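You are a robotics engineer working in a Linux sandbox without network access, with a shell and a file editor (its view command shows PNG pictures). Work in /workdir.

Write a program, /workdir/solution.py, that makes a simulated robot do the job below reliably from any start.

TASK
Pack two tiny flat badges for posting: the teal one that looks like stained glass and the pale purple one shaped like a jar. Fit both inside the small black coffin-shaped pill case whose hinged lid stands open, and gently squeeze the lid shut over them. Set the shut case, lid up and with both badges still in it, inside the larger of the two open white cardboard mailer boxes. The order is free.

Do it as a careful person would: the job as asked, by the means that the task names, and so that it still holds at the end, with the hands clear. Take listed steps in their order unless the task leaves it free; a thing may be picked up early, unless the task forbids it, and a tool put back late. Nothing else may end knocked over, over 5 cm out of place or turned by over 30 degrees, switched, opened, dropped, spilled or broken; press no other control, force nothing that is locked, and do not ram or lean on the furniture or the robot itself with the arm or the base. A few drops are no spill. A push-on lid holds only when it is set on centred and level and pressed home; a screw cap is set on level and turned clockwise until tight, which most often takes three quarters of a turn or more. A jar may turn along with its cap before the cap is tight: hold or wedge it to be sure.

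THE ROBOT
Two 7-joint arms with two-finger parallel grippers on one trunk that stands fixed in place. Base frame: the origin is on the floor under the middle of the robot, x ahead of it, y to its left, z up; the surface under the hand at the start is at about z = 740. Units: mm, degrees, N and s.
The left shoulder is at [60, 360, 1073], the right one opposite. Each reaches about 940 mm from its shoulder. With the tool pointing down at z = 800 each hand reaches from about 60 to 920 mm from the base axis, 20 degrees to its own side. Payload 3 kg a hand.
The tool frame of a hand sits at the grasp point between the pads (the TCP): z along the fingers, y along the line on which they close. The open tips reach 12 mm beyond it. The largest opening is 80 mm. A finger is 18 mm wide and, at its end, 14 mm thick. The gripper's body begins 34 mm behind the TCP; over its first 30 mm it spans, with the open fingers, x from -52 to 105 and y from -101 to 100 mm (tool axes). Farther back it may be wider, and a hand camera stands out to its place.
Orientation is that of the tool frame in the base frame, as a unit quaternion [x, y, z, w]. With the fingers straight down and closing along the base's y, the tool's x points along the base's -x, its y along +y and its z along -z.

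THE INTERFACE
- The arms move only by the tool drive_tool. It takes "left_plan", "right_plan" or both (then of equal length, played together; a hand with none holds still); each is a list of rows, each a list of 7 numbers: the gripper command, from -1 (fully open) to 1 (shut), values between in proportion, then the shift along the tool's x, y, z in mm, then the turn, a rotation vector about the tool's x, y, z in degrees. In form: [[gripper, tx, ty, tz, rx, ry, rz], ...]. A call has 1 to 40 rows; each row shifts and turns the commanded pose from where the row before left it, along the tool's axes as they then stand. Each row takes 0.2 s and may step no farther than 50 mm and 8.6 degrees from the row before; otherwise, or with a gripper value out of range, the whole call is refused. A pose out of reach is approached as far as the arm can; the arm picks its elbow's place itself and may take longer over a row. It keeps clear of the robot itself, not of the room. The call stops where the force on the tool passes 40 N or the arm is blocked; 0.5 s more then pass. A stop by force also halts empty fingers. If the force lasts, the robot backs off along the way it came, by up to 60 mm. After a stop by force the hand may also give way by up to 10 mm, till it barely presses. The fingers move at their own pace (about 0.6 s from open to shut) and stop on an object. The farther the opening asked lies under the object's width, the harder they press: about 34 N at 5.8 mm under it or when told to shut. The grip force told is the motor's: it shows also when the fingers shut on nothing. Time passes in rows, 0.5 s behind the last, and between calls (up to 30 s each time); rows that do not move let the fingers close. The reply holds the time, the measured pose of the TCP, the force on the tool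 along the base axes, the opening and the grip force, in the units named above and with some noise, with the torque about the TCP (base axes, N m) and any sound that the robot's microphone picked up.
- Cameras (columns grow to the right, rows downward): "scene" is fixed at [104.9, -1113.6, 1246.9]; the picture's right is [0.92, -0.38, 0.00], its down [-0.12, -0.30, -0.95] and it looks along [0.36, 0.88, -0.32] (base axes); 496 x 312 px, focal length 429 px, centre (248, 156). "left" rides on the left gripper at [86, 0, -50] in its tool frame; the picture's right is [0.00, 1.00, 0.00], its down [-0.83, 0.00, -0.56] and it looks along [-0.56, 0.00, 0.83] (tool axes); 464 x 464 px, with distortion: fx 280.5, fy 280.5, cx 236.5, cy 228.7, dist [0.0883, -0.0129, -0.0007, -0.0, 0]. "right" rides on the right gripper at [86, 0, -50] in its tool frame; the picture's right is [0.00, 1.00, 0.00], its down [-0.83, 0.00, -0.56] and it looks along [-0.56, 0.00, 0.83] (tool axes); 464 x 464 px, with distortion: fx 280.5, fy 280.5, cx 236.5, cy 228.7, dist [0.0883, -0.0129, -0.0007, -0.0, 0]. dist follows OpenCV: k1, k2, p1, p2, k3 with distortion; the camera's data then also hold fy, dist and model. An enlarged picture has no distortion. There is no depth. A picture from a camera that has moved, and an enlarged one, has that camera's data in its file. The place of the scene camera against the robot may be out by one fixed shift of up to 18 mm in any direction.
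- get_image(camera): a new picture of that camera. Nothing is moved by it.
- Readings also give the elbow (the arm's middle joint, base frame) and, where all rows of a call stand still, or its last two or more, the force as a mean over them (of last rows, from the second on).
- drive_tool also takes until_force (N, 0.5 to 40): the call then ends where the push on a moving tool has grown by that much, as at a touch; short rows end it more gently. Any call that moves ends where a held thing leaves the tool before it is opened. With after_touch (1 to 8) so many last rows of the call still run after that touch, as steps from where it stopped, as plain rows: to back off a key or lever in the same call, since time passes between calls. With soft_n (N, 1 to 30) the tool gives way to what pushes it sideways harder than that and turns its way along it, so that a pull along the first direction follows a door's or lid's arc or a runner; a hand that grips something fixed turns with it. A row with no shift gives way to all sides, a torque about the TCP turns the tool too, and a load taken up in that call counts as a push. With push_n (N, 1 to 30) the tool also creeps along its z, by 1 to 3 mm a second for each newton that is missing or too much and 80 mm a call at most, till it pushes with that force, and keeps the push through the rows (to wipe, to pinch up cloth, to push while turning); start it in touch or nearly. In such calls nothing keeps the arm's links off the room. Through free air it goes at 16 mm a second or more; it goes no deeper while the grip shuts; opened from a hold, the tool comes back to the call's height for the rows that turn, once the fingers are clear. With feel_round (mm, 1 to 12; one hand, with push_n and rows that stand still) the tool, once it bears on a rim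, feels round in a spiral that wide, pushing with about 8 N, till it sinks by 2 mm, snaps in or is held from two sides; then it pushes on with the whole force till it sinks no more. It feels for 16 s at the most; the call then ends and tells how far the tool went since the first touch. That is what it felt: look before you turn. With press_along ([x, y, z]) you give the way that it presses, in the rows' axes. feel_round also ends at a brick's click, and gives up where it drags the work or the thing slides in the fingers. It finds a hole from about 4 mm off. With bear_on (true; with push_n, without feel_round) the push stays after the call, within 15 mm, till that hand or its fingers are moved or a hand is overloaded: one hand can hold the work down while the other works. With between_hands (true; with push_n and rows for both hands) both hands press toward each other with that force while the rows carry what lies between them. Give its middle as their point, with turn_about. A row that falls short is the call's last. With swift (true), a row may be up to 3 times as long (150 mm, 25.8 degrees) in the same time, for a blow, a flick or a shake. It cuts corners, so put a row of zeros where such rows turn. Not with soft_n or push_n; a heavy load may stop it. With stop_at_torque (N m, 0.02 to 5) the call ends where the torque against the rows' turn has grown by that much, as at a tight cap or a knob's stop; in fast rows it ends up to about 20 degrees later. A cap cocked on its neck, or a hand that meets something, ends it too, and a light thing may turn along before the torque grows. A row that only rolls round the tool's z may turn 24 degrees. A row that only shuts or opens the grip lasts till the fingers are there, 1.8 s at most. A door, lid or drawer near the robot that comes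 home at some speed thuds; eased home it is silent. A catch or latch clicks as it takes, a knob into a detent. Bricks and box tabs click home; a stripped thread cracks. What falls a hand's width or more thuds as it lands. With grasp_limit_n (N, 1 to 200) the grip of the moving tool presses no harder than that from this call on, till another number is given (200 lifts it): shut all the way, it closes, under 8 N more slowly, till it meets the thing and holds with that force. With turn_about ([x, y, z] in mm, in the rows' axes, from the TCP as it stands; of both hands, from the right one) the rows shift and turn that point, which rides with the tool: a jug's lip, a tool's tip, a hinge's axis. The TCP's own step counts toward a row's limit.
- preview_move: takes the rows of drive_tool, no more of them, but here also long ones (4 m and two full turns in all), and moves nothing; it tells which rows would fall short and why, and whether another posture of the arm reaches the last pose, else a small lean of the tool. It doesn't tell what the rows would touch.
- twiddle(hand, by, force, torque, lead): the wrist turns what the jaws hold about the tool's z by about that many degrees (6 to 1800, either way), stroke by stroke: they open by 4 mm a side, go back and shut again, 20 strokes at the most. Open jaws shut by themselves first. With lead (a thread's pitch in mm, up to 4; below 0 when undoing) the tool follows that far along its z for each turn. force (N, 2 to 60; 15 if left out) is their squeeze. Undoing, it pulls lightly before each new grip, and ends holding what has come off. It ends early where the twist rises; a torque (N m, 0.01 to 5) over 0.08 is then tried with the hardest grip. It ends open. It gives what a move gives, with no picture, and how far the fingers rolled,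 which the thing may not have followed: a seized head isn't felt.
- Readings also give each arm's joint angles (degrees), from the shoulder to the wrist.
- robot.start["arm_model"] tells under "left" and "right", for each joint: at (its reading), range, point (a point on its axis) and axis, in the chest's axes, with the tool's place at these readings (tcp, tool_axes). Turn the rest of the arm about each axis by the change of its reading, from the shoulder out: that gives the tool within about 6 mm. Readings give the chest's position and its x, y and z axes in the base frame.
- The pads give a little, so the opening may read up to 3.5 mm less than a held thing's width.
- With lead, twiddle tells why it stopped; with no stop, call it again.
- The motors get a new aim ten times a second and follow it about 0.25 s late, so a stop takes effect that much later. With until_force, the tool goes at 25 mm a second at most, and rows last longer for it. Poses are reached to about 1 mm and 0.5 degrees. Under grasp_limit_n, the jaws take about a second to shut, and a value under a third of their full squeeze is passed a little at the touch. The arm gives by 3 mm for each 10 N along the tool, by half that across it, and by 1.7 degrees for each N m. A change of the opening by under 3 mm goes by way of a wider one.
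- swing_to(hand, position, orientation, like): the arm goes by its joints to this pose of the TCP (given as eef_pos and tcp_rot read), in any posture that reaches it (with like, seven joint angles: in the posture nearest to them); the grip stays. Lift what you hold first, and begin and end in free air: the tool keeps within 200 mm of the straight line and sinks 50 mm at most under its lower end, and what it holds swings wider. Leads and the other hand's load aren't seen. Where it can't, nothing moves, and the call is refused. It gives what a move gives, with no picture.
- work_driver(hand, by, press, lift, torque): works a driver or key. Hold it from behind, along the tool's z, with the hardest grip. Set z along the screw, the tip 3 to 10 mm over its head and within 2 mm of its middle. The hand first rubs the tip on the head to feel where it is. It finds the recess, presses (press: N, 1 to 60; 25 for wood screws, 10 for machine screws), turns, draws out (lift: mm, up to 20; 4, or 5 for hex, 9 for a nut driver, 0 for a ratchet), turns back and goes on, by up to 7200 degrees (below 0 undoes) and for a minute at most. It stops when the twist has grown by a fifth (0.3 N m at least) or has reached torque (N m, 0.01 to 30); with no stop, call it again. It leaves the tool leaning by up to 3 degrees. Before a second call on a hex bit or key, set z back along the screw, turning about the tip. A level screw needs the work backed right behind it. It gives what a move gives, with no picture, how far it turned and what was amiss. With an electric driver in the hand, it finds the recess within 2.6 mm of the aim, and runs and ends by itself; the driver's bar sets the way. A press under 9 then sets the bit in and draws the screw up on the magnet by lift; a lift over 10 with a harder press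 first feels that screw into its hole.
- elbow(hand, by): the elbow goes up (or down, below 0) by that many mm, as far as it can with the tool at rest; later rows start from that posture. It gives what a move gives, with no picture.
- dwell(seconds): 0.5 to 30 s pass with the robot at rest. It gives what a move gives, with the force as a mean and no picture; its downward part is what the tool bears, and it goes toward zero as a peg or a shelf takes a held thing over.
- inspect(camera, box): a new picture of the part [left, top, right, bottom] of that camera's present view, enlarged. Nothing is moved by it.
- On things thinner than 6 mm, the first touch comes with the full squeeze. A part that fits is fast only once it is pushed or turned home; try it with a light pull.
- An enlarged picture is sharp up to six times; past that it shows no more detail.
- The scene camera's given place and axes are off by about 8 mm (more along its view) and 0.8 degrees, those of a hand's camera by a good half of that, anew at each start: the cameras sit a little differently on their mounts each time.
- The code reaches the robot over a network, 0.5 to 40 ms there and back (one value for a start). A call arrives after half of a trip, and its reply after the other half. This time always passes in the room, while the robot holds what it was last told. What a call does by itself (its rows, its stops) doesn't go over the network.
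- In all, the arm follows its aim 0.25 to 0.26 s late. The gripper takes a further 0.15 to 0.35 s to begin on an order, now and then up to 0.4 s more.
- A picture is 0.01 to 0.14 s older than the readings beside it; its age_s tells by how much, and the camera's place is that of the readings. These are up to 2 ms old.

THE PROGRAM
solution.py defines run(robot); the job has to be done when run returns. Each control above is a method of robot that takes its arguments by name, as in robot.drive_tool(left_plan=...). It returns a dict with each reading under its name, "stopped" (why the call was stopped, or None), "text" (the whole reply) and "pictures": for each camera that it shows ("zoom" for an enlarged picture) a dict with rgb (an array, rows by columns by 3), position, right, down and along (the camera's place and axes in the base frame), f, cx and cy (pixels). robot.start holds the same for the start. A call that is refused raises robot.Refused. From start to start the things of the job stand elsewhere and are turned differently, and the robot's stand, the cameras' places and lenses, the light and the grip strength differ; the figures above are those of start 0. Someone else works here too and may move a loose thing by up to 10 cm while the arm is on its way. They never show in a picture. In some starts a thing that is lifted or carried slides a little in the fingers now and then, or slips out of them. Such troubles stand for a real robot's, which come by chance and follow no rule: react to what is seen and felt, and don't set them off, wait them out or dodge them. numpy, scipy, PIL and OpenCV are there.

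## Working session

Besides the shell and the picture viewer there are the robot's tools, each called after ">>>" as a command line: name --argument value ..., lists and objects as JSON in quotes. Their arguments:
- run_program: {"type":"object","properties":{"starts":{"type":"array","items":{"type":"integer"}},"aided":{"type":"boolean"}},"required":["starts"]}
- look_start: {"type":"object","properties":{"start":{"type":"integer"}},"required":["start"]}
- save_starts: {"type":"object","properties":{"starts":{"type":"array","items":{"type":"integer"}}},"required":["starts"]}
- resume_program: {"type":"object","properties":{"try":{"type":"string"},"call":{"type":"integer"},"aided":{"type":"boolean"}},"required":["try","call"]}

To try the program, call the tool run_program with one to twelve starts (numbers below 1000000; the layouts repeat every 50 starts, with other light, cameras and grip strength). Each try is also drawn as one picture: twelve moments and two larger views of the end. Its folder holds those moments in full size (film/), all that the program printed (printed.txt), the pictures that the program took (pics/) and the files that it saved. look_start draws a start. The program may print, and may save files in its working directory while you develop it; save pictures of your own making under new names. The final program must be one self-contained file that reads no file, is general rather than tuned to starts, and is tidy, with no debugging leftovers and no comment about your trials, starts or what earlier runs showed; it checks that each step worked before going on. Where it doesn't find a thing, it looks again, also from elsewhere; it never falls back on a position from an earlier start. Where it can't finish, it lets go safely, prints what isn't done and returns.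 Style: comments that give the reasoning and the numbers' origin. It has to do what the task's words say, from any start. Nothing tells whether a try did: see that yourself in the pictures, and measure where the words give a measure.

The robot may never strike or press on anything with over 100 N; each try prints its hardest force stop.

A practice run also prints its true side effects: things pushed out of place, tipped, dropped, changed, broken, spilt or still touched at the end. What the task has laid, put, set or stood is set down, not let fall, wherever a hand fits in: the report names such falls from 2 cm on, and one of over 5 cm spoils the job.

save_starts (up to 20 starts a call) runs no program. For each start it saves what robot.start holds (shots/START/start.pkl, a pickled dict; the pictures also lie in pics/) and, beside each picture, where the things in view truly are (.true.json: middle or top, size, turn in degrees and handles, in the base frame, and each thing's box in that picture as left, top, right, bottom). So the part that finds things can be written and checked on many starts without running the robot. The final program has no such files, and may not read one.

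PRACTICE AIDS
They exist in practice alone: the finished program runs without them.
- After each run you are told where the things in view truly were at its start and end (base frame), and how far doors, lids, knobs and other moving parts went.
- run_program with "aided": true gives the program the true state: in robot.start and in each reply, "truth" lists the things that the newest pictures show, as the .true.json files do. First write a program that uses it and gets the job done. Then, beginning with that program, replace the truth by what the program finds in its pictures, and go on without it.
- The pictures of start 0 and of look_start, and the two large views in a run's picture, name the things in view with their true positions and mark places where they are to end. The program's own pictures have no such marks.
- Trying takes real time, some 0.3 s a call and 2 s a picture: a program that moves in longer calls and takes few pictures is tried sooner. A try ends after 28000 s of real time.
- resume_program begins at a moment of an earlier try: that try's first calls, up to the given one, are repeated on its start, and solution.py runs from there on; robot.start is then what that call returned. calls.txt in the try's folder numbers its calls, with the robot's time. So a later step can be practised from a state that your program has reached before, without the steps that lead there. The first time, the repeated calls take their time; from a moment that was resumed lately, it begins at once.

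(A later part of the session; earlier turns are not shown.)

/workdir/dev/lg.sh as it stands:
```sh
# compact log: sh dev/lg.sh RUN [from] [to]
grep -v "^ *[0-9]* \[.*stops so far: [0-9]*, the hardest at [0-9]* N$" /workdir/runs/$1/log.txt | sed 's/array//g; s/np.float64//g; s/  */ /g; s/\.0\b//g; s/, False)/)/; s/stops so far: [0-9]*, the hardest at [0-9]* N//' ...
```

>>> run_program --starts '[185,186,187,188,189,276,203,205]' --aided true

```text
start 185: the program ran to its end; ended at 343 s after 199 calls; force stops 0; side effects: none; picture: runs/031_start185/film.png
truly, at the start (base frame, mm): stained glass badge middle [477.0, -280.0, 741.0], turned -124.0 degrees; hinged pill case middle [671.0, 107.0, 748.0], turned -32.0 degrees; skull jar badge middle [497.0, -25.0, 741.0], turned 90.0 degrees; pill case lid middle [644.0, 123.0, 772.0], turned to 115.0 degrees (shut 0.0, open 115.0); large white mailer box top [800.0, -161.0, 762.0], turned -132.0 degrees; right dust flap of the large white mailer box middle [737.0, -227.0, 844.0], turned to 125.0 degrees (shut 0.0, open 200.0); lid of the large white mailer box middle [722.0, -90.0, 817.0], turned to 192.4 degrees (shut 0.0, open 205.0); tuck of the large white mailer box middle [678.0, -50.0, 806.0], turned to 86.0 degrees (shut 0.0, open 90.0); coffin box lid middle [509.0, 398.0, 782.0], turned -90.0 degrees; sticky note pack middle [510.0, 296.0, 744.0], turned -90.0 degrees; skull charm middle [571.0, 284.0, 743.0], turned -90.0 degrees; spider pen middle [506.0, 252.0, 747.0], turned -95.0 degrees; pen button middle [579.0, 247.0, 746.0], slid to -0.0 (shut 0.0, open 5.0); rag doll charm middle [592.0, 353.0, 747.0], turned -90.0 degrees; zombie charm middle [587.0, 314.0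, 741.0], turned -90.0 degrees; skeleton leg middle [642.0, 336.0, 753.0], turned to 9.3 degrees (shut -45.0, open 45.0)
truly, at the end (base frame, mm): hinged pill case middle [809.0, -158.0, 770.0], turned -25.0 degrees; pill case lid middle [808.0, -156.0, 781.0], turned to -0.0 degrees (shut 0.0, open 115.0); coffin box lid middle [509.0, 398.0, 782.0], turned -90.0 degrees; printed zip pouch middle [505.0, 556.0, 756.0], its own corners [[448.0, 641.0, 753.0], [420.0, 480.0, 754.0], [598.0, 451.0, 759.0], [607.0, 683.0, 757.0]], 97% lying open; coffin box middle [509.0, 398.0, 759.0], turned -90.0 degrees; cat keychain middle [501.0, -548.0, 742.0], turned -90.0 degrees; ghost earrings on card middle [485.0, 343.0, 747.0], turned -90.0 degrees; key ring middle [554.0, -556.0, 742.0], turned to 0.0 degrees (shut -80.0, open 80.0); oval ghost plaque middle [520.0, -750.0, 742.0], turned -90.0 degrees; sticky note pack middle [510.0, 296.0, 744.0], turned -90.0 degrees; rag doll charm middle [592.0, 353.0, 747.0], turned -90.0 degrees; skeleton sock middle [517.0, 669.0, 747.0], its own corners [[449.0, 697.0, 741.0], [394.0, 567.0, 738.0], [679.0, 652.0, 747.0], [691.0, 720.0, 742.0]], 100% lying open; potion bottle ornament middle [647.0, 428.0, 748.0], turned -90.0 degrees; zombie charm middle [587.0, 314.0, 741.0], turned -90.0 degrees; spider pen middle [506.0, 252.0, 747.0], turned -95.0 degrees; postage stamp badge middle [600.0, -450.0, 741.0], turned -90.0 degrees
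truly, parts that move: pill case lid turns from 0 (shut) to 115 (open) degrees: 115 at the start, 0 to 115 on the way, -0 at the end; right dust flap of the large white mailer box turns from 0 (shut) to 200 (open) degrees: 125 at the start, 125 to 125 on the way, 125 at the end; lid of the large white mailer box turns from 0 (shut) to 205 (open) degrees: 192.4 at the start, 192.4 to 192.7 on the way, 192.7 at the end; tuck of the large white mailer box turns from 0 (shut) to 90 (open) degrees: 86 at the start, 86 to 86 on the way, 86 at the end; pen button slides from 0 (shut) to 5 (open) mm: -0 at the start, -0 to -0 on the way, -0 at the end; skeleton leg turns from -45 (shut) to 45 (open) degrees: 9.3 at the start, -15 to 9.3 on the way, -15 at the end; skeleton leg turns from -45 (shut) to 45 (open) degrees: 9.3 at the start, 9.3 to 9.3 on the way, 9.3 at the end; skeleton leg turns from -45 (shut) to 45 (open) degrees: -15 at the start, -15 to -15 on the way, -15 at the end
Setback: the pill case is no longer under the hand.
Setback: the teal badge does not show in the case.
Done.

start 186: the program ran to its end; ended at 339 s after 200 calls; force stops 0; side effects: none; picture: runs/031_start186/film.png
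truly, at the start (base frame, mm): stained glass badge middle [508.0, 116.0, 741.0], turned 169.0 degrees; hinged pill case middle [675.0, 152.0, 748.0], turned -12.0 degrees; skull jar badge middle [437.0, -83.0, 741.0], turned -179.0 degrees; pill case lid middle [644.0, 158.0, 772.0], turned to 115.0 degrees (shut 0.0, open 115.0); large white mailer box top [750.0, -111.0, 762.0], turned -132.0 degrees; plush bat middle [727.0, 286.0, 793.0]; right dust flap of the large white mailer box middle [687.0, -177.0, 844.0], turned to 125.0 degrees (shut 0.0, open 200.0); sealed tube of pins middle [636.0, 317.0, 756.0], turned -65.0 degrees; string doll middle [658.0, 285.0, 752.0], turned -90.0 degrees; skeleton arm middle [650.0, 375.0, 753.0], turned to 0.8 degrees (shut -45.0, open 45.0); jointed skeleton toy middle [651.0, 425.0, 774.0], turned -90.0 degrees; skeleton leg middle [592.0, 386.0, 753.0], turned to 9.3 degrees (shut -45.0, open 45.0); wrapped planner middle [667.0, 377.0, 746.0], turned -90.0 degrees; pen button middle [529.0, 297.0, 746.0], slid to -0.0 (shut 0.0, open 5.0); skeleton leg middle [588.0, 411.0, 754.0], turned to -15.0 degrees (shut -45.0, open 45.0); lid of the large white mailer box middle [672.0, -40.0, 817.0], turned to 192.4 degrees (shut 0.0, open 205.0)
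truly, at the end (base frame, mm): hinged pill case middle [751.0, -117.0, 770.0], turned -25.0 degrees; pill case lid middle [750.0, -115.0, 781.0], turned to -0.0 degrees (shut 0.0, open 115.0); coffin box lid middle [459.0, 448.0, 782.0], turned -90.0 degrees; coffin box middle [459.0, 448.0, 759.0], turned -90.0 degrees; ghost earrings on card middle [435.0, 393.0, 747.0], turned -90.0 degrees; oval ghost plaque middle [470.0, -700.0, 742.0], turned -90.0 degrees; printed zip pouch middle [455.0, 606.0, 756.0], its own corners [[398.0, 691.0, 753.0], [370.0, 530.0, 754.0], [548.0, 501.0, 759.0], [557.0, 733.0, 757.0]], 97% lying open; cat keychain middle [451.0, -498.0, 742.0], turned -90.0 degrees; sticky note pack middle [460.0, 346.0, 744.0], turned -90.0 degrees; rag doll charm middle [542.0, 403.0, 747.0], turned -90.0 degrees; key ring middle [504.0, -506.0, 742.0], turned to 0.0 degrees (shut -80.0, open 80.0); potion bottle ornament middle [597.0, 478.0, 748.0], turned -90.0 degrees; zombie charm middle [537.0, 364.0, 741.0], turned -90.0 degrees; spider pen middle [456.0, 302.0, 747.0], turned -95.0 degrees; skeleton leg middle [592.0, 386.0, 753.0], turned to 9.3 degrees (shut -45.0, open 45.0); jointed skeleton toy middle [651.0, 425.0, 774.0], turned -90.0 degrees
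truly, parts that move: pill case lid turns from 0 (shut) to 115 (open) degrees: 115 at the start, -0 to 115 on the way, -0 at the end; right dust flap of the large white mailer box turns from 0 (shut) to 200 (open) degrees: 125 at the start, 125 to 125 on the way, 125 at the end; skeleton arm turns from -45 (shut) to 45 (open) degrees: 0.8 at the start, 0.8 to 0.8 on the way, 0.8 at the end; skeleton leg turns from -45 (shut) to 45 (open) degrees: 9.3 at the start, 9.3 to 9.3 on the way, 9.3 at the end; pen button slides from 0 (shut) to 5 (open) mm: -0 at the start, -0 to -0 on the way, -0 at the end; skeleton leg turns from -45 (shut) to 45 (open) degrees: -15 at the start, -15 to -15 on the way, -15 at the end; lid of the large white mailer box turns from 0 (shut) to 205 (open) degrees: 192.4 at the start, 192.4 to 192.4 on the way, 192.4 at the end; skeleton leg turns from -45 (shut) to 45 (open) degrees: -15 at the start, -15 to 9.3 on the way, 9.3 at the end
Setback: the teal badge does not show in the case.
Done.

start 187: the program ran to its end; ended at 428 s after 262 calls; force stops 1, the hardest at 40 N; side effects: none; picture: runs/031_start187/film.png
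truly, at the start (base frame, mm): hinged pill case middle [557.0, 48.0, 748.0], turned -96.0 degrees; pill case lid middle [559.0, 79.0, 772.0], turned to 115.0 degrees (shut 0.0, open 115.0); large white mailer box top [750.0, -211.0, 762.0], turned -132.0 degrees; right dust flap of the large white mailer box middle [687.0, -277.0, 844.0], turned to 125.0 degrees (shut 0.0, open 200.0); plush bat middle [727.0, 186.0, 793.0]; string doll middle [658.0, 185.0, 752.0], turned -90.0 degrees; sealed tube of pins middle [636.0, 217.0, 756.0], turned -65.0 degrees; small coffin box lid middle [685.0, -439.0, 772.0], turned -90.0 degrees; melting skull figurine middle [793.0, 36.0, 800.0], turned -90.0 degrees; lid of the large white mailer box middle [672.0, -140.0, 817.0], turned to 192.4 degrees (shut 0.0, open 205.0); tuck of the brown mailer box middle [845.0, -384.0, 884.0], turned to 78.0 degrees (shut 0.0, open 90.0); skeleton arm middle [650.0, 275.0, 753.0], turned to 0.8 degrees (shut -45.0, open 45.0); right dust flap of the brown mailer box middle [778.0, -446.0, 810.0], turned to 96.0 degrees (shut 0.0, open 200.0); small coffin box middle [685.0, -439.0, 755.0], turned -90.0 degrees; jointed skeleton toy middle [651.0, 325.0, 774.0], turned -90.0 degrees; wrapped planner middle [667.0, 277.0, 746.0], turned -90.0 degrees
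truly, at the end (base frame, mm): stained glass badge middle [760.0, -207.0, 766.0], turned 139.0 degrees; hinged pill case middle [757.0, -215.0, 770.0], turned -25.0 degrees; skull jar badge middle [762.0, -208.0, 769.0], turned -54.0 degrees; pill case lid middle [757.0, -213.0, 781.0], turned to -0.0 degrees (shut 0.0, open 115.0); coffin box lid middle [459.0, 348.0, 782.0], turned -90.0 degrees; printed zip pouch middle [455.0, 506.0, 756.0], its own corners [[398.0, 591.0, 753.0], [370.0, 430.0, 754.0], [548.0, 401.0, 759.0], [557.0, 633.0, 757.0]], 97% lying open; cat keychain middle [451.0, -598.0, 742.0], turned -90.0 degrees; key ring middle [504.0, -606.0, 742.0], turned to 0.0 degrees (shut -80.0, open 80.0); coffin box middle [459.0, 348.0, 759.0], turned -90.0 degrees; ghost earrings on card middle [435.0, 293.0, 747.0], turned -90.0 degrees; postage stamp badge middle [550.0, -500.0, 741.0], turned -90.0 degrees; oval ghost plaque middle [470.0, -800.0, 742.0], turned -90.0 degrees; skeleton hand on backing card middle [613.0, 514.0, 743.0], turned -90.0 degrees; potion bottle ornament middle [597.0, 378.0, 748.0], turned -90.0 degrees; potion bottle ornament middle [603.0, 394.0, 744.0], turned -90.0 degrees; rag doll charm middle [542.0, 303.0, 747.0], turned -90.0 degrees
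truly, parts that move: pill case lid turns from 0 (shut) to 115 (open) degrees: 115 at the start, 0 to 115 on the way, -0 at the end; right dust flap of the large white mailer box turns from 0 (shut) to 200 (open) degrees: 125 at the start, 125 to 125 on the way, 125 at the end; lid of the large white mailer box turns from 0 (shut) to 205 (open) degrees: 192.4 at the start, 192.4 to 192.5 on the way, 192.5 at the end; tuck of the brown mailer box turns from 0 (shut) to 90 (open) degrees: 78 at the start, 78 to 78 on the way, 78 at the end; skeleton arm turns from -45 (shut) to 45 (open) degrees: 0.8 at the start, 0.8 to 0.8 on the way, 0.8 at the end; right dust flap of the brown mailer box turns from 0 (shut) to 200 (open) degrees: 96 at the start, 96 to 96 on the way, 96 at the end; skeleton leg turns from -45 (shut) to 45 (open) degrees: 9.3 at the start, 9.3 to 9.3 on the way, 9.3 at the end; skeleton leg turns from -45 (shut) to 45 (open) degrees: -15 at the start, -15 to -15 on the way, -15 at the end
Setback: the jar badge slipped out of the fingers.
Setback: the jar badge does not show in the case.
The jar badge shows nowhere else, so it lies in the case, hidden or face down.
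Done.

start 188: the program ran to its end; ended at 423 s after 241 calls; force stops 0; side effects: none; picture: runs/031_start188/film.png
truly, at the start (base frame, mm): stained glass badge middle [416.0, -120.0, 741.0], turned -115.0 degrees; hinged pill case middle [631.0, 147.0, 748.0], turned -104.0 degrees; skull jar badge middle [567.0, 88.0, 741.0], turned 170.0 degrees; pill case lid middle [638.0, 178.0, 772.0], turned to 115.0 degrees (shut 0.0, open 115.0); large white mailer box top [800.0, -161.0, 762.0], turned -132.0 degrees; right dust flap of the large white mailer box middle [737.0, -227.0, 844.0], turned to 125.0 degrees (shut 0.0, open 200.0); coffin box lid middle [509.0, 398.0, 782.0], turned -90.0 degrees; skeleton leg middle [642.0, 336.0, 753.0], turned to 9.3 degrees (shut -45.0, open 45.0); skeleton leg middle [638.0, 361.0, 754.0], turned to -15.0 degrees (shut -45.0, open 45.0); lid of the large white mailer box middle [722.0, -90.0, 817.0], turned to 192.4 degrees (shut 0.0, open 205.0); rag doll charm middle [592.0, 353.0, 747.0], turned -90.0 degrees; jointed skeleton toy middle [701.0, 375.0, 774.0], turned -90.0 degrees; sealed tube of pins middle [686.0, 267.0, 756.0], turned -65.0 degrees; zombie charm middle [587.0, 314.0, 741.0], turned -90.0 degrees; skull charm middle [571.0, 284.0, 743.0], turned -90.0 degrees; pen button middle [579.0, 247.0, 746.0], slid to -0.0 (shut 0.0, open 5.0)
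truly, at the end (base frame, mm): stained glass badge middle [811.0, -147.0, 766.0], turned -29.0 degrees; hinged pill case middle [811.0, -155.0, 770.0], turned -27.0 degrees; skull jar badge middle [816.0, -151.0, 769.0], turned 162.0 degrees; pill case lid middle [810.0, -153.0, 781.0], turned to -0.0 degrees (shut 0.0, open 115.0); coffin box lid middle [509.0, 398.0, 782.0], turned -90.0 degrees; printed zip pouch middle [505.0, 556.0, 756.0], its own corners [[448.0, 641.0, 753.0], [420.0, 480.0, 754.0], [598.0, 451.0, 759.0], [607.0, 683.0, 757.0]], 97% lying open; coffin box middle [509.0, 398.0, 759.0], turned -90.0 degrees; cat keychain middle [501.0, -548.0, 742.0], turned -90.0 degrees; ghost earrings on card middle [485.0, 343.0, 747.0], turned -90.0 degrees; key ring middle [554.0, -556.0, 742.0], turned to 0.0 degrees (shut -80.0, open 80.0); oval ghost plaque middle [520.0, -750.0, 742.0], turned -90.0 degrees; sticky note pack middle [510.0, 296.0, 744.0], turned -90.0 degrees; rag doll charm middle [592.0, 353.0, 747.0], turned -90.0 degrees; skeleton sock middle [517.0, 669.0, 747.0], its own corners [[449.0, 697.0, 741.0], [394.0, 567.0, 738.0], [679.0, 652.0, 747.0], [691.0, 720.0, 742.0]], 100% lying open; potion bottle ornament middle [647.0, 428.0, 748.0], turned -90.0 degrees; zombie charm middle [587.0, 314.0, 741.0], turned -90.0 degrees
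truly, parts that move: pill case lid turns from 0 (shut) to 115 (open) degrees: 115 at the start, -0 to 115 on the way, -0 at the end; right dust flap of the large white mailer box turns from 0 (shut) to 200 (open) degrees: 125 at the start, 125 to 125 on the way, 125 at the end; skeleton leg turns from -45 (shut) to 45 (open) degrees: 9.3 at the start, 9.3 to 9.3 on the way, 9.3 at the end; skeleton leg turns from -45 (shut) to 45 (open) degrees: -15 at the start, -15 to -15 on the way, -15 at the end; lid of the large white mailer box turns from 0 (shut) to 205 (open) degrees: 192.4 at the start, 192.4 to 192.5 on the way, 192.5 at the end; pen button slides from 0 (shut) to 5 (open) mm: -0 at the start, -0 to -0 on the way, -0 at the end; skeleton arm turns from -45 (shut) to 45 (open) degrees: 0.8 at the start, 0.8 to 0.8 on the way, 0.8 at the end; skeleton leg turns from -45 (shut) to 45 (open) degrees: -15 at the start, -15 to 9.3 on the way, -15 at the end
Setback: the fingers shut to 0.0 mm, which is not the jar badge.
Setback: the pill case is not where it was.
Setback: the jar badge has slid in the fingers.
Done.

start 189: the program ran to its end; ended at 224 s after 135 calls; force stops 0; side effects: none; picture: runs/031_start189/film.png
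truly, at the start (base frame, mm): stained glass badge middle [542.0, -456.0, 741.0], turned 88.0 degrees; hinged pill case middle [657.0, 69.0, 748.0], turned 106.0 degrees; skull jar badge middle [562.0, 28.0, 741.0], turned -153.0 degrees; pill case lid middle [667.0, 39.0, 772.0], turned to 115.0 degrees (shut 0.0, open 115.0); large white mailer box top [800.0, -210.0, 762.0], turned -132.0 degrees; right dust flap of the large white mailer box middle [737.0, -277.0, 844.0], turned to 125.0 degrees (shut 0.0, open 200.0); heart box lid middle [470.0, 31.0, 786.0], turned -90.0 degrees; spider pen middle [506.0, 202.0, 747.0], turned -95.0 degrees; feather page marker middle [501.0, 187.0, 743.0], turned -90.0 degrees; feather page marker middle [502.0, 184.0, 742.0], turned -90.0 degrees; key ring middle [498.0, 140.0, 742.0], turned to -0.1 degrees (shut -80.0, open 80.0); feather page marker middle [504.0, 179.0, 741.0], turned -90.0 degrees; bookmark middle [535.0, 173.0, 745.0], turned -90.0 degrees; web heart keychain middle [442.0, 127.0, 742.0], turned -90.0 degrees; sticky note pack middle [510.0, 246.0, 744.0], turned -90.0 degrees; pen button middle [579.0, 197.0, 746.0], slid to -0.0 (shut 0.0, open 5.0)
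truly, at the end (base frame, mm): hinged pill case middle [799.0, -217.0, 770.0], turned -26.0 degrees; skull jar badge middle [804.0, -213.0, 769.0], turned -16.0 degrees; pill case lid middle [799.0, -215.0, 781.0], turned to -0.0 degrees (shut 0.0, open 115.0); coffin box lid middle [509.0, 348.0, 782.0], turned -90.0 degrees; printed zip pouch middle [504.0, 506.0, 756.0], its own corners [[448.0, 591.0, 753.0], [420.0, 430.0, 754.0], [598.0, 401.0, 759.0], [607.0, 633.0, 757.0]], 97% lying open; cat keychain middle [501.0, -598.0, 742.0], turned -90.0 degrees; coffin box middle [509.0, 348.0, 759.0], turned -90.0 degrees; key ring middle [555.0, -606.0, 742.0], turned to 0.0 degrees (shut -80.0, open 80.0); skeleton sock middle [517.0, 619.0, 747.0], its own corners [[449.0, 648.0, 741.0], [394.0, 517.0, 738.0], [678.0, 602.0, 747.0], [691.0, 670.0, 742.0]], 100% lying open; ghost earrings on card middle [485.0, 293.0, 747.0], turned -90.0 degrees; oval ghost plaque middle [520.0, -800.0, 742.0], turned -90.0 degrees; postage stamp badge middle [600.0, -500.0, 741.0], turned -90.0 degrees; skeleton sock middle [529.0, 678.0, 741.0], its own corners [[437.0, 717.0, 742.0], [382.0, 600.0, 708.0], [695.0, 630.0, 746.0], [708.0, 719.0, 743.0]], 100% lying open; back long flap of the tall grey carton middle [722.0, 736.0, 976.0], turned to 91.0 degrees (shut 0.0, open 200.0); potion bottle ornament middle [647.0, 378.0, 748.0], turned -90.0 degrees; skeleton hand on backing card middle [663.0, 515.0, 743.0], turned -90.0 degrees
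truly, parts that move: pill case lid turns from 0 (shut) to 115 (open) degrees: 115 at the start, 0 to 115 on the way, -0 at the end; right dust flap of the large white mailer box turns from 0 (shut) to 200 (open) degrees: 125 at the start, 125 to 125 on the way, 125 at the end; key ring turns from -80 (shut) to 80 (open) degrees: -0.1 at the start, -0.1 to 0 on the way, 0 at the end; pen button slides from 0 (shut) to 5 (open) mm: -0 at the start, -0 to -0 on the way, -0 at the end; back long flap of the tall grey carton turns from 0 (shut) to 200 (open) degrees: 91 at the start, 91 to 91 on the way, 91 at the end; tuck of the large white mailer box turns from 0 (shut) to 90 (open) degrees: 86 at the start, 86 to 86 on the way, 86 at the end; key ring turns from -80 (shut) to 80 (open) degrees: -0.1 at the start, -0.1 to -0.1 on the way, -0.1 at the end; key ring turns from -80 (shut) to 80 (open) degrees: 0 at the start, 0 to 0 on the way, 0 at the end
Done.

start 276: the program ran to its end; ended at 239 s after 148 calls; force stops 0; side effects: none; picture: runs/031_start276/film.png
truly, at the start (base frame, mm): stained glass badge middle [381.0, -193.0, 741.0], turned -141.0 degrees; hinged pill case middle [637.0, 112.0, 748.0], turned -176.0 degrees; skull jar badge middle [543.0, 117.0, 741.0], turned 2.0 degrees; pill case lid middle [668.0, 115.0, 772.0], turned to 115.0 degrees (shut 0.0, open 115.0); large white mailer box top [750.0, -161.0, 762.0], turned -132.0 degrees; pen button middle [529.0, 247.0, 746.0], slid to -0.0 (shut 0.0, open 5.0); skull charm middle [521.0, 284.0, 743.0], turned -90.0 degrees; skeleton leg middle [592.0, 336.0, 753.0], turned to 9.3 degrees (shut -45.0, open 45.0); sealed tube of pins middle [636.0, 267.0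, 756.0], turned -65.0 degrees; zombie charm middle [537.0, 314.0, 741.0], turned -90.0 degrees; skeleton leg middle [588.0, 361.0, 754.0], turned to -15.0 degrees (shut -45.0, open 45.0); coffin box lid middle [459.0, 398.0, 782.0], turned -90.0 degrees; bookmark middle [485.0, 223.0, 745.0], turned -90.0 degrees; rag doll charm middle [542.0, 353.0, 747.0], turned -90.0 degrees; spider pen middle [456.0, 252.0, 747.0], turned -95.0 degrees; sticky note pack middle [460.0, 296.0, 744.0], turned -90.0 degrees
truly, at the end (base frame, mm): hinged pill case middle [755.0, -152.0, 770.0], turned 155.0 degrees; skull jar badge middle [751.0, -157.0, 769.0], turned 164.0 degrees; pill case lid middle [755.0, -154.0, 781.0], turned to -0.0 degrees (shut 0.0, open 115.0); large white mailer box top [750.0, -161.0, 762.0], turned -132.0 degrees; coffin box lid middle [459.0, 398.0, 782.0], turned -90.0 degrees; printed zip pouch middle [455.0, 556.0, 756.0], its own corners [[398.0, 641.0, 753.0], [370.0, 480.0, 754.0], [548.0, 451.0, 759.0], [557.0, 683.0, 757.0]], 97% lying open; coffin box middle [459.0, 398.0, 759.0], turned -90.0 degrees; cat keychain middle [451.0, -548.0, 742.0], turned -90.0 degrees; key ring middle [504.0, -556.0, 742.0], turned to 0.0 degrees (shut -80.0, open 80.0); ghost earrings on card middle [435.0, 343.0, 747.0], turned -90.0 degrees; oval ghost plaque middle [470.0, -750.0, 742.0], turned -90.0 degrees; rag doll charm middle [542.0, 353.0, 747.0], turned -90.0 degrees; potion bottle ornament middle [597.0, 428.0, 748.0], turned -90.0 degrees; potion bottle ornament middle [603.0, 444.0, 744.0], turned -90.0 degrees; sticky note pack middle [460.0, 296.0, 744.0], turned -90.0 degrees; skeleton leg middle [588.0, 361.0, 754.0], turned to -15.0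 degrees (shut -45.0, open 45.0)
truly, parts that move: pill case lid turns from 0 (shut) to 115 (open) degrees: 115 at the start, 0 to 115 on the way, -0 at the end; pen button slides from 0 (shut) to 5 (open) mm: -0 at the start, -0 to -0 on the way, -0 at the end; skeleton leg turns from -45 (shut) to 45 (open) degrees: 9.3 at the start, 9.3 to 9.3 on the way, 9.3 at the end; skeleton leg turns from -45 (shut) to 45 (open) degrees: -15 at the start, -15 to -15 on the way, -15 at the end; skeleton leg turns from -45 (shut) to 45 (open) degrees: -15 at the start, -15 to 9.3 on the way, -15 at the end; key ring turns from -80 (shut) to 80 (open) degrees: -0.1 at the start, -0.1 to 0 on the way, 0 at the end; tuck of the large white mailer box turns from 0 (shut) to 90 (open) degrees: 86 at the start, 86 to 86 on the way, 86 at the end; lid of the large white mailer box turns from 0 (shut) to 205 (open) degrees: 192.4 at the start, 192.4 to 192.5 on the way, 192.5 at the end
Done.

start 203: the program ran to its end; ended at 386 s after 225 calls; force stops 0; side effects: none; picture: runs/031_start203/film.png
truly, at the start (base frame, mm): stained glass badge middle [530.0, -320.0, 741.0], turned -175.0 degrees; hinged pill case middle [628.0, 120.0, 748.0], turned -58.0 degrees; skull jar badge middle [432.0, -6.0, 741.0], turned -11.0 degrees; pill case lid middle [611.0, 146.0, 772.0], turned to 115.0 degrees (shut 0.0, open 115.0); large white mailer box top [750.0, -161.0, 762.0], turned -132.0 degrees; right dust flap of the large white mailer box middle [687.0, -227.0, 844.0], turned to 125.0 degrees (shut 0.0, open 200.0); sealed tube of pins middle [636.0, 267.0, 756.0], turned -65.0 degrees; pen button middle [529.0, 247.0, 746.0], slid to -0.0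 (shut 0.0, open 5.0); plush bat middle [727.0, 236.0, 793.0]; skeleton leg middle [592.0, 336.0, 753.0], turned to 9.3 degrees (shut -45.0, open 45.0); tuck of the brown mailer box middle [845.0, -334.0, 884.0], turned to 78.0 degrees (shut 0.0, open 90.0); skull charm middle [521.0, 284.0, 743.0], turned -90.0 degrees; zombie charm middle [537.0, 314.0, 741.0], turned -90.0 degrees; bookmark middle [485.0, 223.0, 745.0], turned -90.0 degrees; string doll middle [658.0, 235.0, 752.0], turned -90.0 degrees; skeleton leg middle [588.0, 361.0, 754.0], turned to -15.0 degrees (shut -45.0, open 45.0)
truly, at the end (base frame, mm): stained glass badge middle [756.0, -160.0, 766.0], turned -36.0 degrees; hinged pill case middle [753.0, -165.0, 770.0], turned -25.0 degrees; skull jar badge middle [758.0, -160.0, 769.0], turned -16.0 degrees; pill case lid middle [752.0, -163.0, 781.0], turned to -0.0 degrees (shut 0.0, open 115.0); coffin box lid middle [459.0, 398.0, 782.0], turned -90.0 degrees; printed zip pouch middle [455.0, 556.0, 756.0], its own corners [[398.0, 641.0, 753.0], [370.0, 480.0, 754.0], [548.0, 451.0, 759.0], [557.0, 683.0, 757.0]], 97% lying open; coffin box middle [459.0, 398.0, 759.0], turned -90.0 degrees; cat keychain middle [451.0, -548.0, 742.0], turned -90.0 degrees; key ring middle [504.0, -556.0, 742.0], turned to 0.0 degrees (shut -80.0, open 80.0); ghost earrings on card middle [435.0, 343.0, 747.0], turned -90.0 degrees; oval ghost plaque middle [470.0, -750.0, 742.0], turned -90.0 degrees; rag doll charm middle [542.0, 353.0, 747.0], turned -90.0 degrees; potion bottle ornament middle [597.0, 428.0, 748.0], turned -90.0 degrees; sticky note pack middle [460.0, 296.0, 744.0], turned -90.0 degrees; skeleton sock middle [467.0, 669.0, 747.0],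 its own corners [[399.0, 697.0, 741.0], [344.0, 567.0, 738.0], [629.0, 652.0, 747.0], [641.0, 720.0, 742.0]], 100% lying open; skeleton hand on backing card middle [613.0, 564.0, 743.0], turned -90.0 degrees
truly, parts that move: pill case lid turns from 0 (shut) to 115 (open) degrees: 115 at the start, 0 to 115 on the way, -0 at the end; right dust flap of the large white mailer box turns from 0 (shut) to 200 (open) degrees: 125 at the start, 125 to 125 on the way, 125 at the end; pen button slides from 0 (shut) to 5 (open) mm: -0 at the start, -0 to -0 on the way, -0 at the end; skeleton leg turns from -45 (shut) to 45 (open) degrees: 9.3 at the start, 9.3 to 9.3 on the way, 9.3 at the end; tuck of the brown mailer box turns from 0 (shut) to 90 (open) degrees: 78 at the start, 78 to 78 on the way, 78 at the end; skeleton leg turns from -45 (shut) to 45 (open) degrees: -15 at the start, -15 to -15 on the way, -15 at the end; skeleton arm turns from -45 (shut) to 45 (open) degrees: 0.8 at the start, 0.8 to 0.8 on the way, 0.8 at the end; skeleton leg turns from -45 (shut) to 45 (open) degrees: -15 at the start, -15 to 9.3 on the way, 9.3 at the end
Setback: the pill case is no longer under the hand.
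Setback: the pill case is not where it was.
Done.

start 205: the program ran to its end; ended at 412 s after 235 calls; force stops 0; side effects: none; picture: runs/031_start205/film.png
truly, at the start (base frame, mm): stained glass badge middle [324.0, -185.0, 741.0], turned -104.0 degrees; hinged pill case middle [517.0, 89.0, 748.0], turned -41.0 degrees; skull jar badge middle [398.0, -30.0, 741.0], turned -137.0 degrees; pill case lid middle [493.0, 109.0, 772.0], turned to 115.0 degrees (shut 0.0, open 115.0); large white mailer box top [700.0, -161.0, 762.0], turned -132.0 degrees; right dust flap of the large white mailer box middle [637.0, -227.0, 844.0], turned to 125.0 degrees (shut 0.0, open 200.0); tuck of the brown mailer box middle [795.0, -334.0, 884.0], turned to 78.0 degrees (shut 0.0, open 90.0); lid of the large white mailer box middle [622.0, -90.0, 817.0], turned to 192.4 degrees (shut 0.0, open 205.0); large white mailer box middle [700.0, -161.0, 794.0], turned -132.0 degrees; right dust flap of the brown mailer box middle [728.0, -396.0, 810.0], turned to 96.0 degrees (shut 0.0, open 200.0); small coffin box lid middle [635.0, -389.0, 772.0], turned -90.0 degrees; left dust flap of the large white mailer box middle [754.0, -99.0, 848.0], turned to 96.0 degrees (shut 0.0, open 200.0); lid of the brown mailer box middle [795.0, -344.0, 834.0], turned to 104.0 degrees (shut 0.0, open 205.0); small coffin box middle [635.0, -389.0, 755.0], turned -90.0 degrees; gridded measuring board middle [664.0, -135.0, 752.0], turned -85.0 degrees; tuck of the large white mailer box middle [578.0, -50.0, 806.0], turned to 86.0 degrees (shut 0.0, open 90.0)
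truly, at the end (base frame, mm): hinged pill case middle [701.0, -153.0, 770.0], turned 154.0 degrees; pill case lid middle [702.0, -155.0, 781.0], turned to -0.0 degrees (shut 0.0, open 115.0); coffin box lid middle [409.0, 398.0, 782.0], turned -90.0 degrees; printed zip pouch middle [405.0, 556.0, 756.0], its own corners [[348.0, 641.0, 753.0], [320.0, 480.0, 754.0], [498.0, 451.0, 759.0], [507.0, 683.0, 757.0]], 97% lying open; coffin box middle [409.0, 398.0, 759.0], turned -90.0 degrees; key ring middle [454.0, -556.0, 742.0], turned to 0.0 degrees (shut -80.0, open 80.0); cat keychain middle [401.0, -548.0, 742.0], turned -90.0 degrees; potion bottle ornament middle [547.0, 428.0, 748.0], turned -90.0 degrees; ghost earrings on card middle [385.0, 343.0, 747.0], turned -90.0 degrees; oval ghost plaque middle [420.0, -750.0, 742.0], turned -90.0 degrees; rag doll charm middle [492.0, 353.0, 747.0], turned -90.0 degrees; potion bottle ornament middle [585.0, 432.0, 746.0], turned -90.0 degrees; skeleton hand on backing card middle [563.0, 565.0, 743.0], turned -90.0 degrees; postal scale tare button middle [614.0, -605.0, 759.0], slid to -0.0 (shut 0.0, open 2.0); skeleton leg middle [542.0, 336.0, 753.0], turned to 9.3 degrees (shut -45.0, open 45.0); jointed skeleton toy middle [601.0, 375.0, 774.0], turned -90.0 degrees
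truly, parts that move: pill case lid turns from 0 (shut) to 115 (open) degrees: 115 at the start, -0 to 115 on the way, -0 at the end; right dust flap of the large white mailer box turns from 0 (shut) to 200 (open) degrees: 125 at the start, 125 to 125 on the way, 125 at the end; tuck of the brown mailer box turns from 0 (shut) to 90 (open) degrees: 78 at the start, 78 to 78 on the way, 78 at the end; lid of the large white mailer box turns from 0 (shut) to 205 (open) degrees: 192.4 at the start, 192.4 to 192.5 on the way, 192.5 at the end; right dust flap of the brown mailer box turns from 0 (shut) to 200 (open) degrees: 96 at the start, 96 to 96 on the way, 96 at the end; left dust flap of the large white mailer box turns from 0 (shut) to 200 (open) degrees: 96 at the start, 96 to 96 on the way, 96 at the end; lid of the brown mailer box turns from 0 (shut) to 205 (open) degrees: 104 at the start, 104 to 104 on the way, 104 at the end; tuck of the large white mailer box turns from 0 (shut) to 90 (open) degrees: 86 at the start, 86 to 86 on the way, 86 at the end
Setback: the jar badge slipped out of the fingers.
Setback: the pill case slipped out of the fingers.
Done.
```

```bash
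cd /workdir && ls && wc -l src/* solution.py && cat mk.sh && ls runs | tail -12
```

```text
dev
mk.sh
mks.sh
pics
runs
shots
solution.py
src
start0
tab.py
tmp
   346 src/a_view.py
   103 src/b_map.py
   335 src/c_find.py
   317 src/d_plan.py
   202 src/e_hand.py
   485 src/f_job.py
  1849 solution.py
  3637 total
cd /workdir; if [ "$1" = final ]; then cat src/*.py > solution.py; else cat src/*.py dev/trace.py > solution.py; fi; python -c "import solution" && wc -l solution.py
029_start184
029_start211
030_start225
030_start226
031_start185
031_start186
031_start187
031_start188
031_start189
031_start203
031_start205
031_start276
```

```bash
cd /workdir && for s in 187 188; do echo "=== $s"; sh dev/lg.sh 031_start$s | grep -v level | cut -c1-200 | head -90; done
```

```text
=== 187
#0 survey
 [557.4 49.2 740. 257.6 115. ] {'teal badge': ([ 422.4, -341.2, 740. , -12. ]), 'jar badge': ([ 450.4, -185.3, 740. , 37.2])} [ 749.7 -210.3 760.4 47.6]
 drag None
 drag None
 drag ('left', 30, 0, 0, 80, ([597.4, 57.2, 740. , 257.6, 115. ]), ([8. , 1.6]))
#48 slide_case left
 51 sight pill case [557.6 49.1 740. 257.5 115. ] 0.86 ([557, 48, 748], -96, 0, 115)
 61 sight pill case [583.4 59.3 740. 272.4 115. ] 0.82 ([583, 58, 748], -81, 0, 115)
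 drag ('right', 180, 0, 0, 6, ([583.4, 59.3, 740. , 332.4, 115. ]), ([1.7, 0. ]))
#61 slide_case right
 66 sight pill case [582.7 59. 740. 272.6 115. ] 0.97 ([583, 58, 748], -81, 0, 115)
 76 sight pill case [590.6 69.5 740. 332.1 115. ] 0.84 ([593, 68, 748], -21, 0, 115)
#76 pick_badge teal badge right
 79 sight teal badge [ 421.8 -340.3 740. -12. ] ([423, -341, 741], -18, 0)
 way 0 0 38
 83 [421.2, -339.9, 752.4] 38.4 stopped in row 12 (right hand): the force on the tool passed its limit at 40 N (the readings are from after the stop); the commanded pose 
 grip [ 421.2 -339.9 752.4] 18.4
#87 lay_badge right
 way right 178 0 0 26 42
 90 sight pill case [590.7 69. 740. 332.2 115. ] 0.81 ([593, 68, 748], -21, 0, 115)
 slid -0.5
 94 [593, 76, 755.3] 18.4 stopped in row 24 (rig..touch
 98 sight pill case [590.5 68.4 740. 332.2 115. ] 0.86 ([592, 68, 748], -21, 0, 115)
 lies_in True ([591, 77, 744], 144, 0)
#98 pick_badge jar badge right
 101 sight jar badge [ 449.9 -186.2 740. 37.2] ([451, -186, 741], -121, 0)
 way -15 0 38
 105 [448.3, -187.7, 752.2] 38.4 stopped in row 13 (rig..touch
 grip [ 448.3 -187.7 752.2] 15.8
 108 [449.3, -187, 777.3] 0.1 stopped in row 5 (right hand): the held thing left the tool; the commanded pose is now the measured one
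 !! the jar badge slipped out of the fingers
#108 look_round jar badge
 lies_in False ([452, -182, 741], 87, 180)
 lies_in False ([452, -182, 741], 87, 180)
 lies_in False ([452, -182, 741], 87, 180)
 117 sight jar badge [ 451.2 -181.9 740. -77.6] ([452, -182, 741], 87, 180)
#117 nudge_badge jar badge
 nudge ('left', 0, 0, 0, ([ 427.2, -205.9, 740. , -77.6]))
 123 [450.2, -182.2, 754.5] 0 stopped in row 14 (lef..touch
#126 look_round jar badge
 lies_in False ([430, -205, 741], 87, 180)
 lies_in False ([430, -205, 741], 87, 180)
 lies_in False ([430, -205, 741], 87, 180)
 137 sight jar badge [ 429.7 -204.9 740. -75.8] ([430, -205, 741], 87, 180)
#137 pick_badge jar badge left
 142 sight jar badge [ 430.1 -204.9 740. -75.8] ([430, -205, 741], 87, 180)
 way 0 0 38
 146 [430, -203.9, 752.5] 37.4 stopped in row 15 (lef..touch
 grip [ 430.9 -204.2 752.4] 16.1
#150 lay_badge left
 way left 178 0 0 26 43
 153 sight pill case [591.2 67.4 740. 332.4 115. ] 0.83 ([592, 68, 748], -21, 0, 115)
 slid None
 157 [593.6, 74, 758.2] 16.2 stopped in row 20 (lef..touch
 161 sight pill case [591.6 67.3 740. 332.2 115. ] 0.84 ([592, 68, 748], -21, 0, 115)
 lies_in False ([593, 75, 747], -48, 180)
 !! the jar badge does not show in the case
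#161 look_round jar badge
 lies_in False ([593, 75, 747], -48, 180)
 lies_in False ([593, 75, 747], -48, 180)
 lies_in False ([593, 75, 747], -48, 180)
 170 sight jar badge None ([593, 75, 747], -48, 180)
#170 survey
 fallen None
 [590.9 67.7 740. 332.2 115. ] {} [ 749.7 -210.2 760.1 47.6]
#218 squeeze_lid
 way right 95 0 -25 80 18
 221 sight pill case [590.4 69.5 740. 332.1 115. ] 0.9 ([592, 68, 748], -21, 0, 115)
 225 [589.1, 82.2, 772.3] 71.2 stopped in row 6 (right hand): the held thing left the tool; the commanded pose is now the measured one
 231 [603.8, 78.5, 766.5] 38.2 heard: click
 235 sight pill case [584.9 66.7 740. 332.3 0. ] 0.92 ([587, 66, 748], -21, 0, 0)
#235 lift_case
 way right 81 0 0 58 34
 238 sight pill case [585. 66.5 740. 332.1 0. ] 0.84 ([587, 66, 748], -21, 0, 0)
 grip [585.8 72.1 762.3] 39.9
#245 stow_case right
 249 box (([ 750. , -210.1, 760.2, 47.7]), (0.9473684210526315))
 slid -2.5
 251 box (([ 750. , -210.3, 761.1, 47.8]), (0.9027777777777778))
 slid -2.5
 254 [755.8, -206.6, 798] 39.9 stopped in row 16 (rig..touch
 in box True ([757, -215, 770], -25, 0, -0)
=== 188
#0 survey
 [631.3 148.9 740. 249.5 115. ] {'teal badge': ([ 414.3, -120.3, 740. , 42.4]), 'jar badge': ([566.3, 88. , 740. , -24.5])} [ 800.6 -160.2 760.1 47.7]
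#48 pick_badge jar badge right
 51 sight jar badge [568.8 87.1 740. -24.5] ([567, 88, 741], 170, 0)
 way 195 -5 38
 55 [570.6, 86.7, 753] 38 stopped in row 10 (rig..touch
 !! the fingers shut to 0 mm, which is not the jar badge
#57 look_round jar badge
 lies_in False ([549, 90, 741], 171, 0)
 lies_in False ([549, 90, 741], 171, 0)
 lies_in False ([549, 90, 741], 171, 0)
 68 sight jar badge [546.8 89.7 740. -6.1] ([549, 90, 741], 171, 0)
#68 nudge_badge teal badge
 nudge ('right', 120, -4, 2, ([ 438.3, -120.3, 740. , 17.4]))
 74 [415.2, -120.4, 755.9] 0.3 stopped in row 11 (rig..touch
#77 look_round teal badge
 lies_in False ([438, -121, 741], -140, 0)
 lies_in False ([438, -121, 741], -140, 0)
 lies_in False ([438, -121, 741], -140, 0)
 88 sight teal badge [ 437.5 -120.1 740. 33.5] ([438, -121, 741], -140, 0)
#88 pick_badge teal badge right
 93 sight teal badge [ 437.5 -122.1 740. 33.5] ([438, -121, 741], -140, 0)
 way 0 0 29
 97 [436.5, -122.6, 752.4] 29 stopped in row 12 (rig..touch
 grip [ 436.9 -122.8 752.4] 18.6
#101 lay_badge right
 way right 178 0 0 26 35
 104 sight pill case [655.4 100.8 740. 269. 115. ] 0.94 ([656, 99, 748], -84, 0, 115)
 !! the pill case is not where it was
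#104 lay_badge right
 way right 178 0 0 26 23
 107 sight pill case [655.2 100.2 740. 269.2 115. ] 0.98 ([656, 99, 748], -84, 0, 115)
 slid 0.5
 111 [661.7, 100.7, 755.5] 18.6 stopped in row 24 (rig..touch
 115 sight pill case [656.7 100.3 740. 269.1 115. ] 0.98 ([657, 99, 748], -84, 0, 115)
 lies_in True ([663, 103, 744], -86, 0)
 drag ('right', 180, 0, 0, 6, ([656.7, 116.3, 740. , 221.1, 115. ]), ([0. , 1.6]))
#115 slide_case right
 118 sight pill case [656.7 100.3 740. 269.2 115. ] 0.97 ([657, 99, 748], -84, 0, 115)
 128 sight pill case [655.8 118. 740. 223. 115. ] 0.97 ([655, 117, 748], -130, 0, 115)
#128 nudge_badge jar badge
 nudge ('right', 15, 4, 8, ([570.8, 113.7, 740. , -6.1]))
 132 [553.4, 90.9, 754.8] 0 stopped in row 13 (rig..touch
#135 look_round jar badge
 lies_in False ([573, 113, 741], 171, 0)
 lies_in False ([573, 113, 741], 171, 0)
 lies_in False ([573, 113, 741], 171, 0)
 146 sight jar badge [571.7 114. 740. -21.3] ([573, 113, 741], 171, 0)
#146 pick_badge jar badge right
 151 sight jar badge [571.7 112.7 740. -21.3] ([573, 113, 741], 171, 0)
 way 15 5 38
 155 [573.2, 113.1, 753.2] 38 stopped in row 14 (rig..touch
 grip [573. 113.2 753.2] 15.9
#159 lay_badge right
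 way right 178 0 0 26 11
 162 sight pill case [655.7 117.9 740. 223. 115. ] 0.98 ([655, 117, 748], -130, 0, 115)
 slid None
 !! the jar badge has slid in the fingers
#164 put_down right
 169 [474.6, -46.2, 753.1] 15.9 stopped in row 17 (rig..touch
 173 sight jar badge [472.3 -43.6 740. -66.3] ([473, -44, 741], 148, 0)
#173 pick_badge jar badge left
 178 sight jar badge [471.8 -42.3 740. -66.3] ([473, -44, 741], 148, 0)
 way 0 0 38
 182 [471.2, -42.5, 752.2] 37.6 stopped in row 13 (lef..touch
 grip [471.2 -42.6 752.2] 15.8
#186 lay_badge left
 way left -2 0 0 26 11
 189 sight pill case [655.7 119.1 740. 222.7 115. ] 0.78 ([655, 117, 748], -130, 0, 115)
 slid -0.5
 193 [660, 115.1, 758.4] 15.8 stopped in row 17 (lef..touch
 197 sight pill case [655.7 118.8 740. 222.8 115. ] 0.78 ([655, 117, 748], -131, 0, 115)
 lies_in True ([657, 112, 747], 59, 0)
#197 squeeze_lid
 way right 95 0 -25 80 15
 202 sight pill case [656.1 118. 740. 222.6 115. ] 0.84 ([655, 117, 748], -131, 0, 115)
 210 [661.5, 105.5, 769.5] 46.9 heard: click
 214 sight pill case [655.1 120.7 740. 222.2 0. ] 0.87 ([654, 120, 748], -131, 0, 0.1)
#214 lift_case
 way right 81 0 0 58 29
 217 sight pill case [655.4 120.9 740. 221.8 0. ] 0.72 ([654, 120, 748], -131, 0, 0.1)
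 grip [659.8 118.1 762.3] 39.8
#224 stow_case right
 228 box (([ 800.6, -160.9, 760.5, 47.8]), (0.9655172413793104))
 slid 1
 230 box (([ 800.6, -160.8, 761.1, 47.8]), (0.925))
 slid 0.5
 233 [811.7, -148.7, 796] 39.8 stopped in row 18 (rig..touch
 in box True ([811, -155, 770], -27, 0, -0)
```

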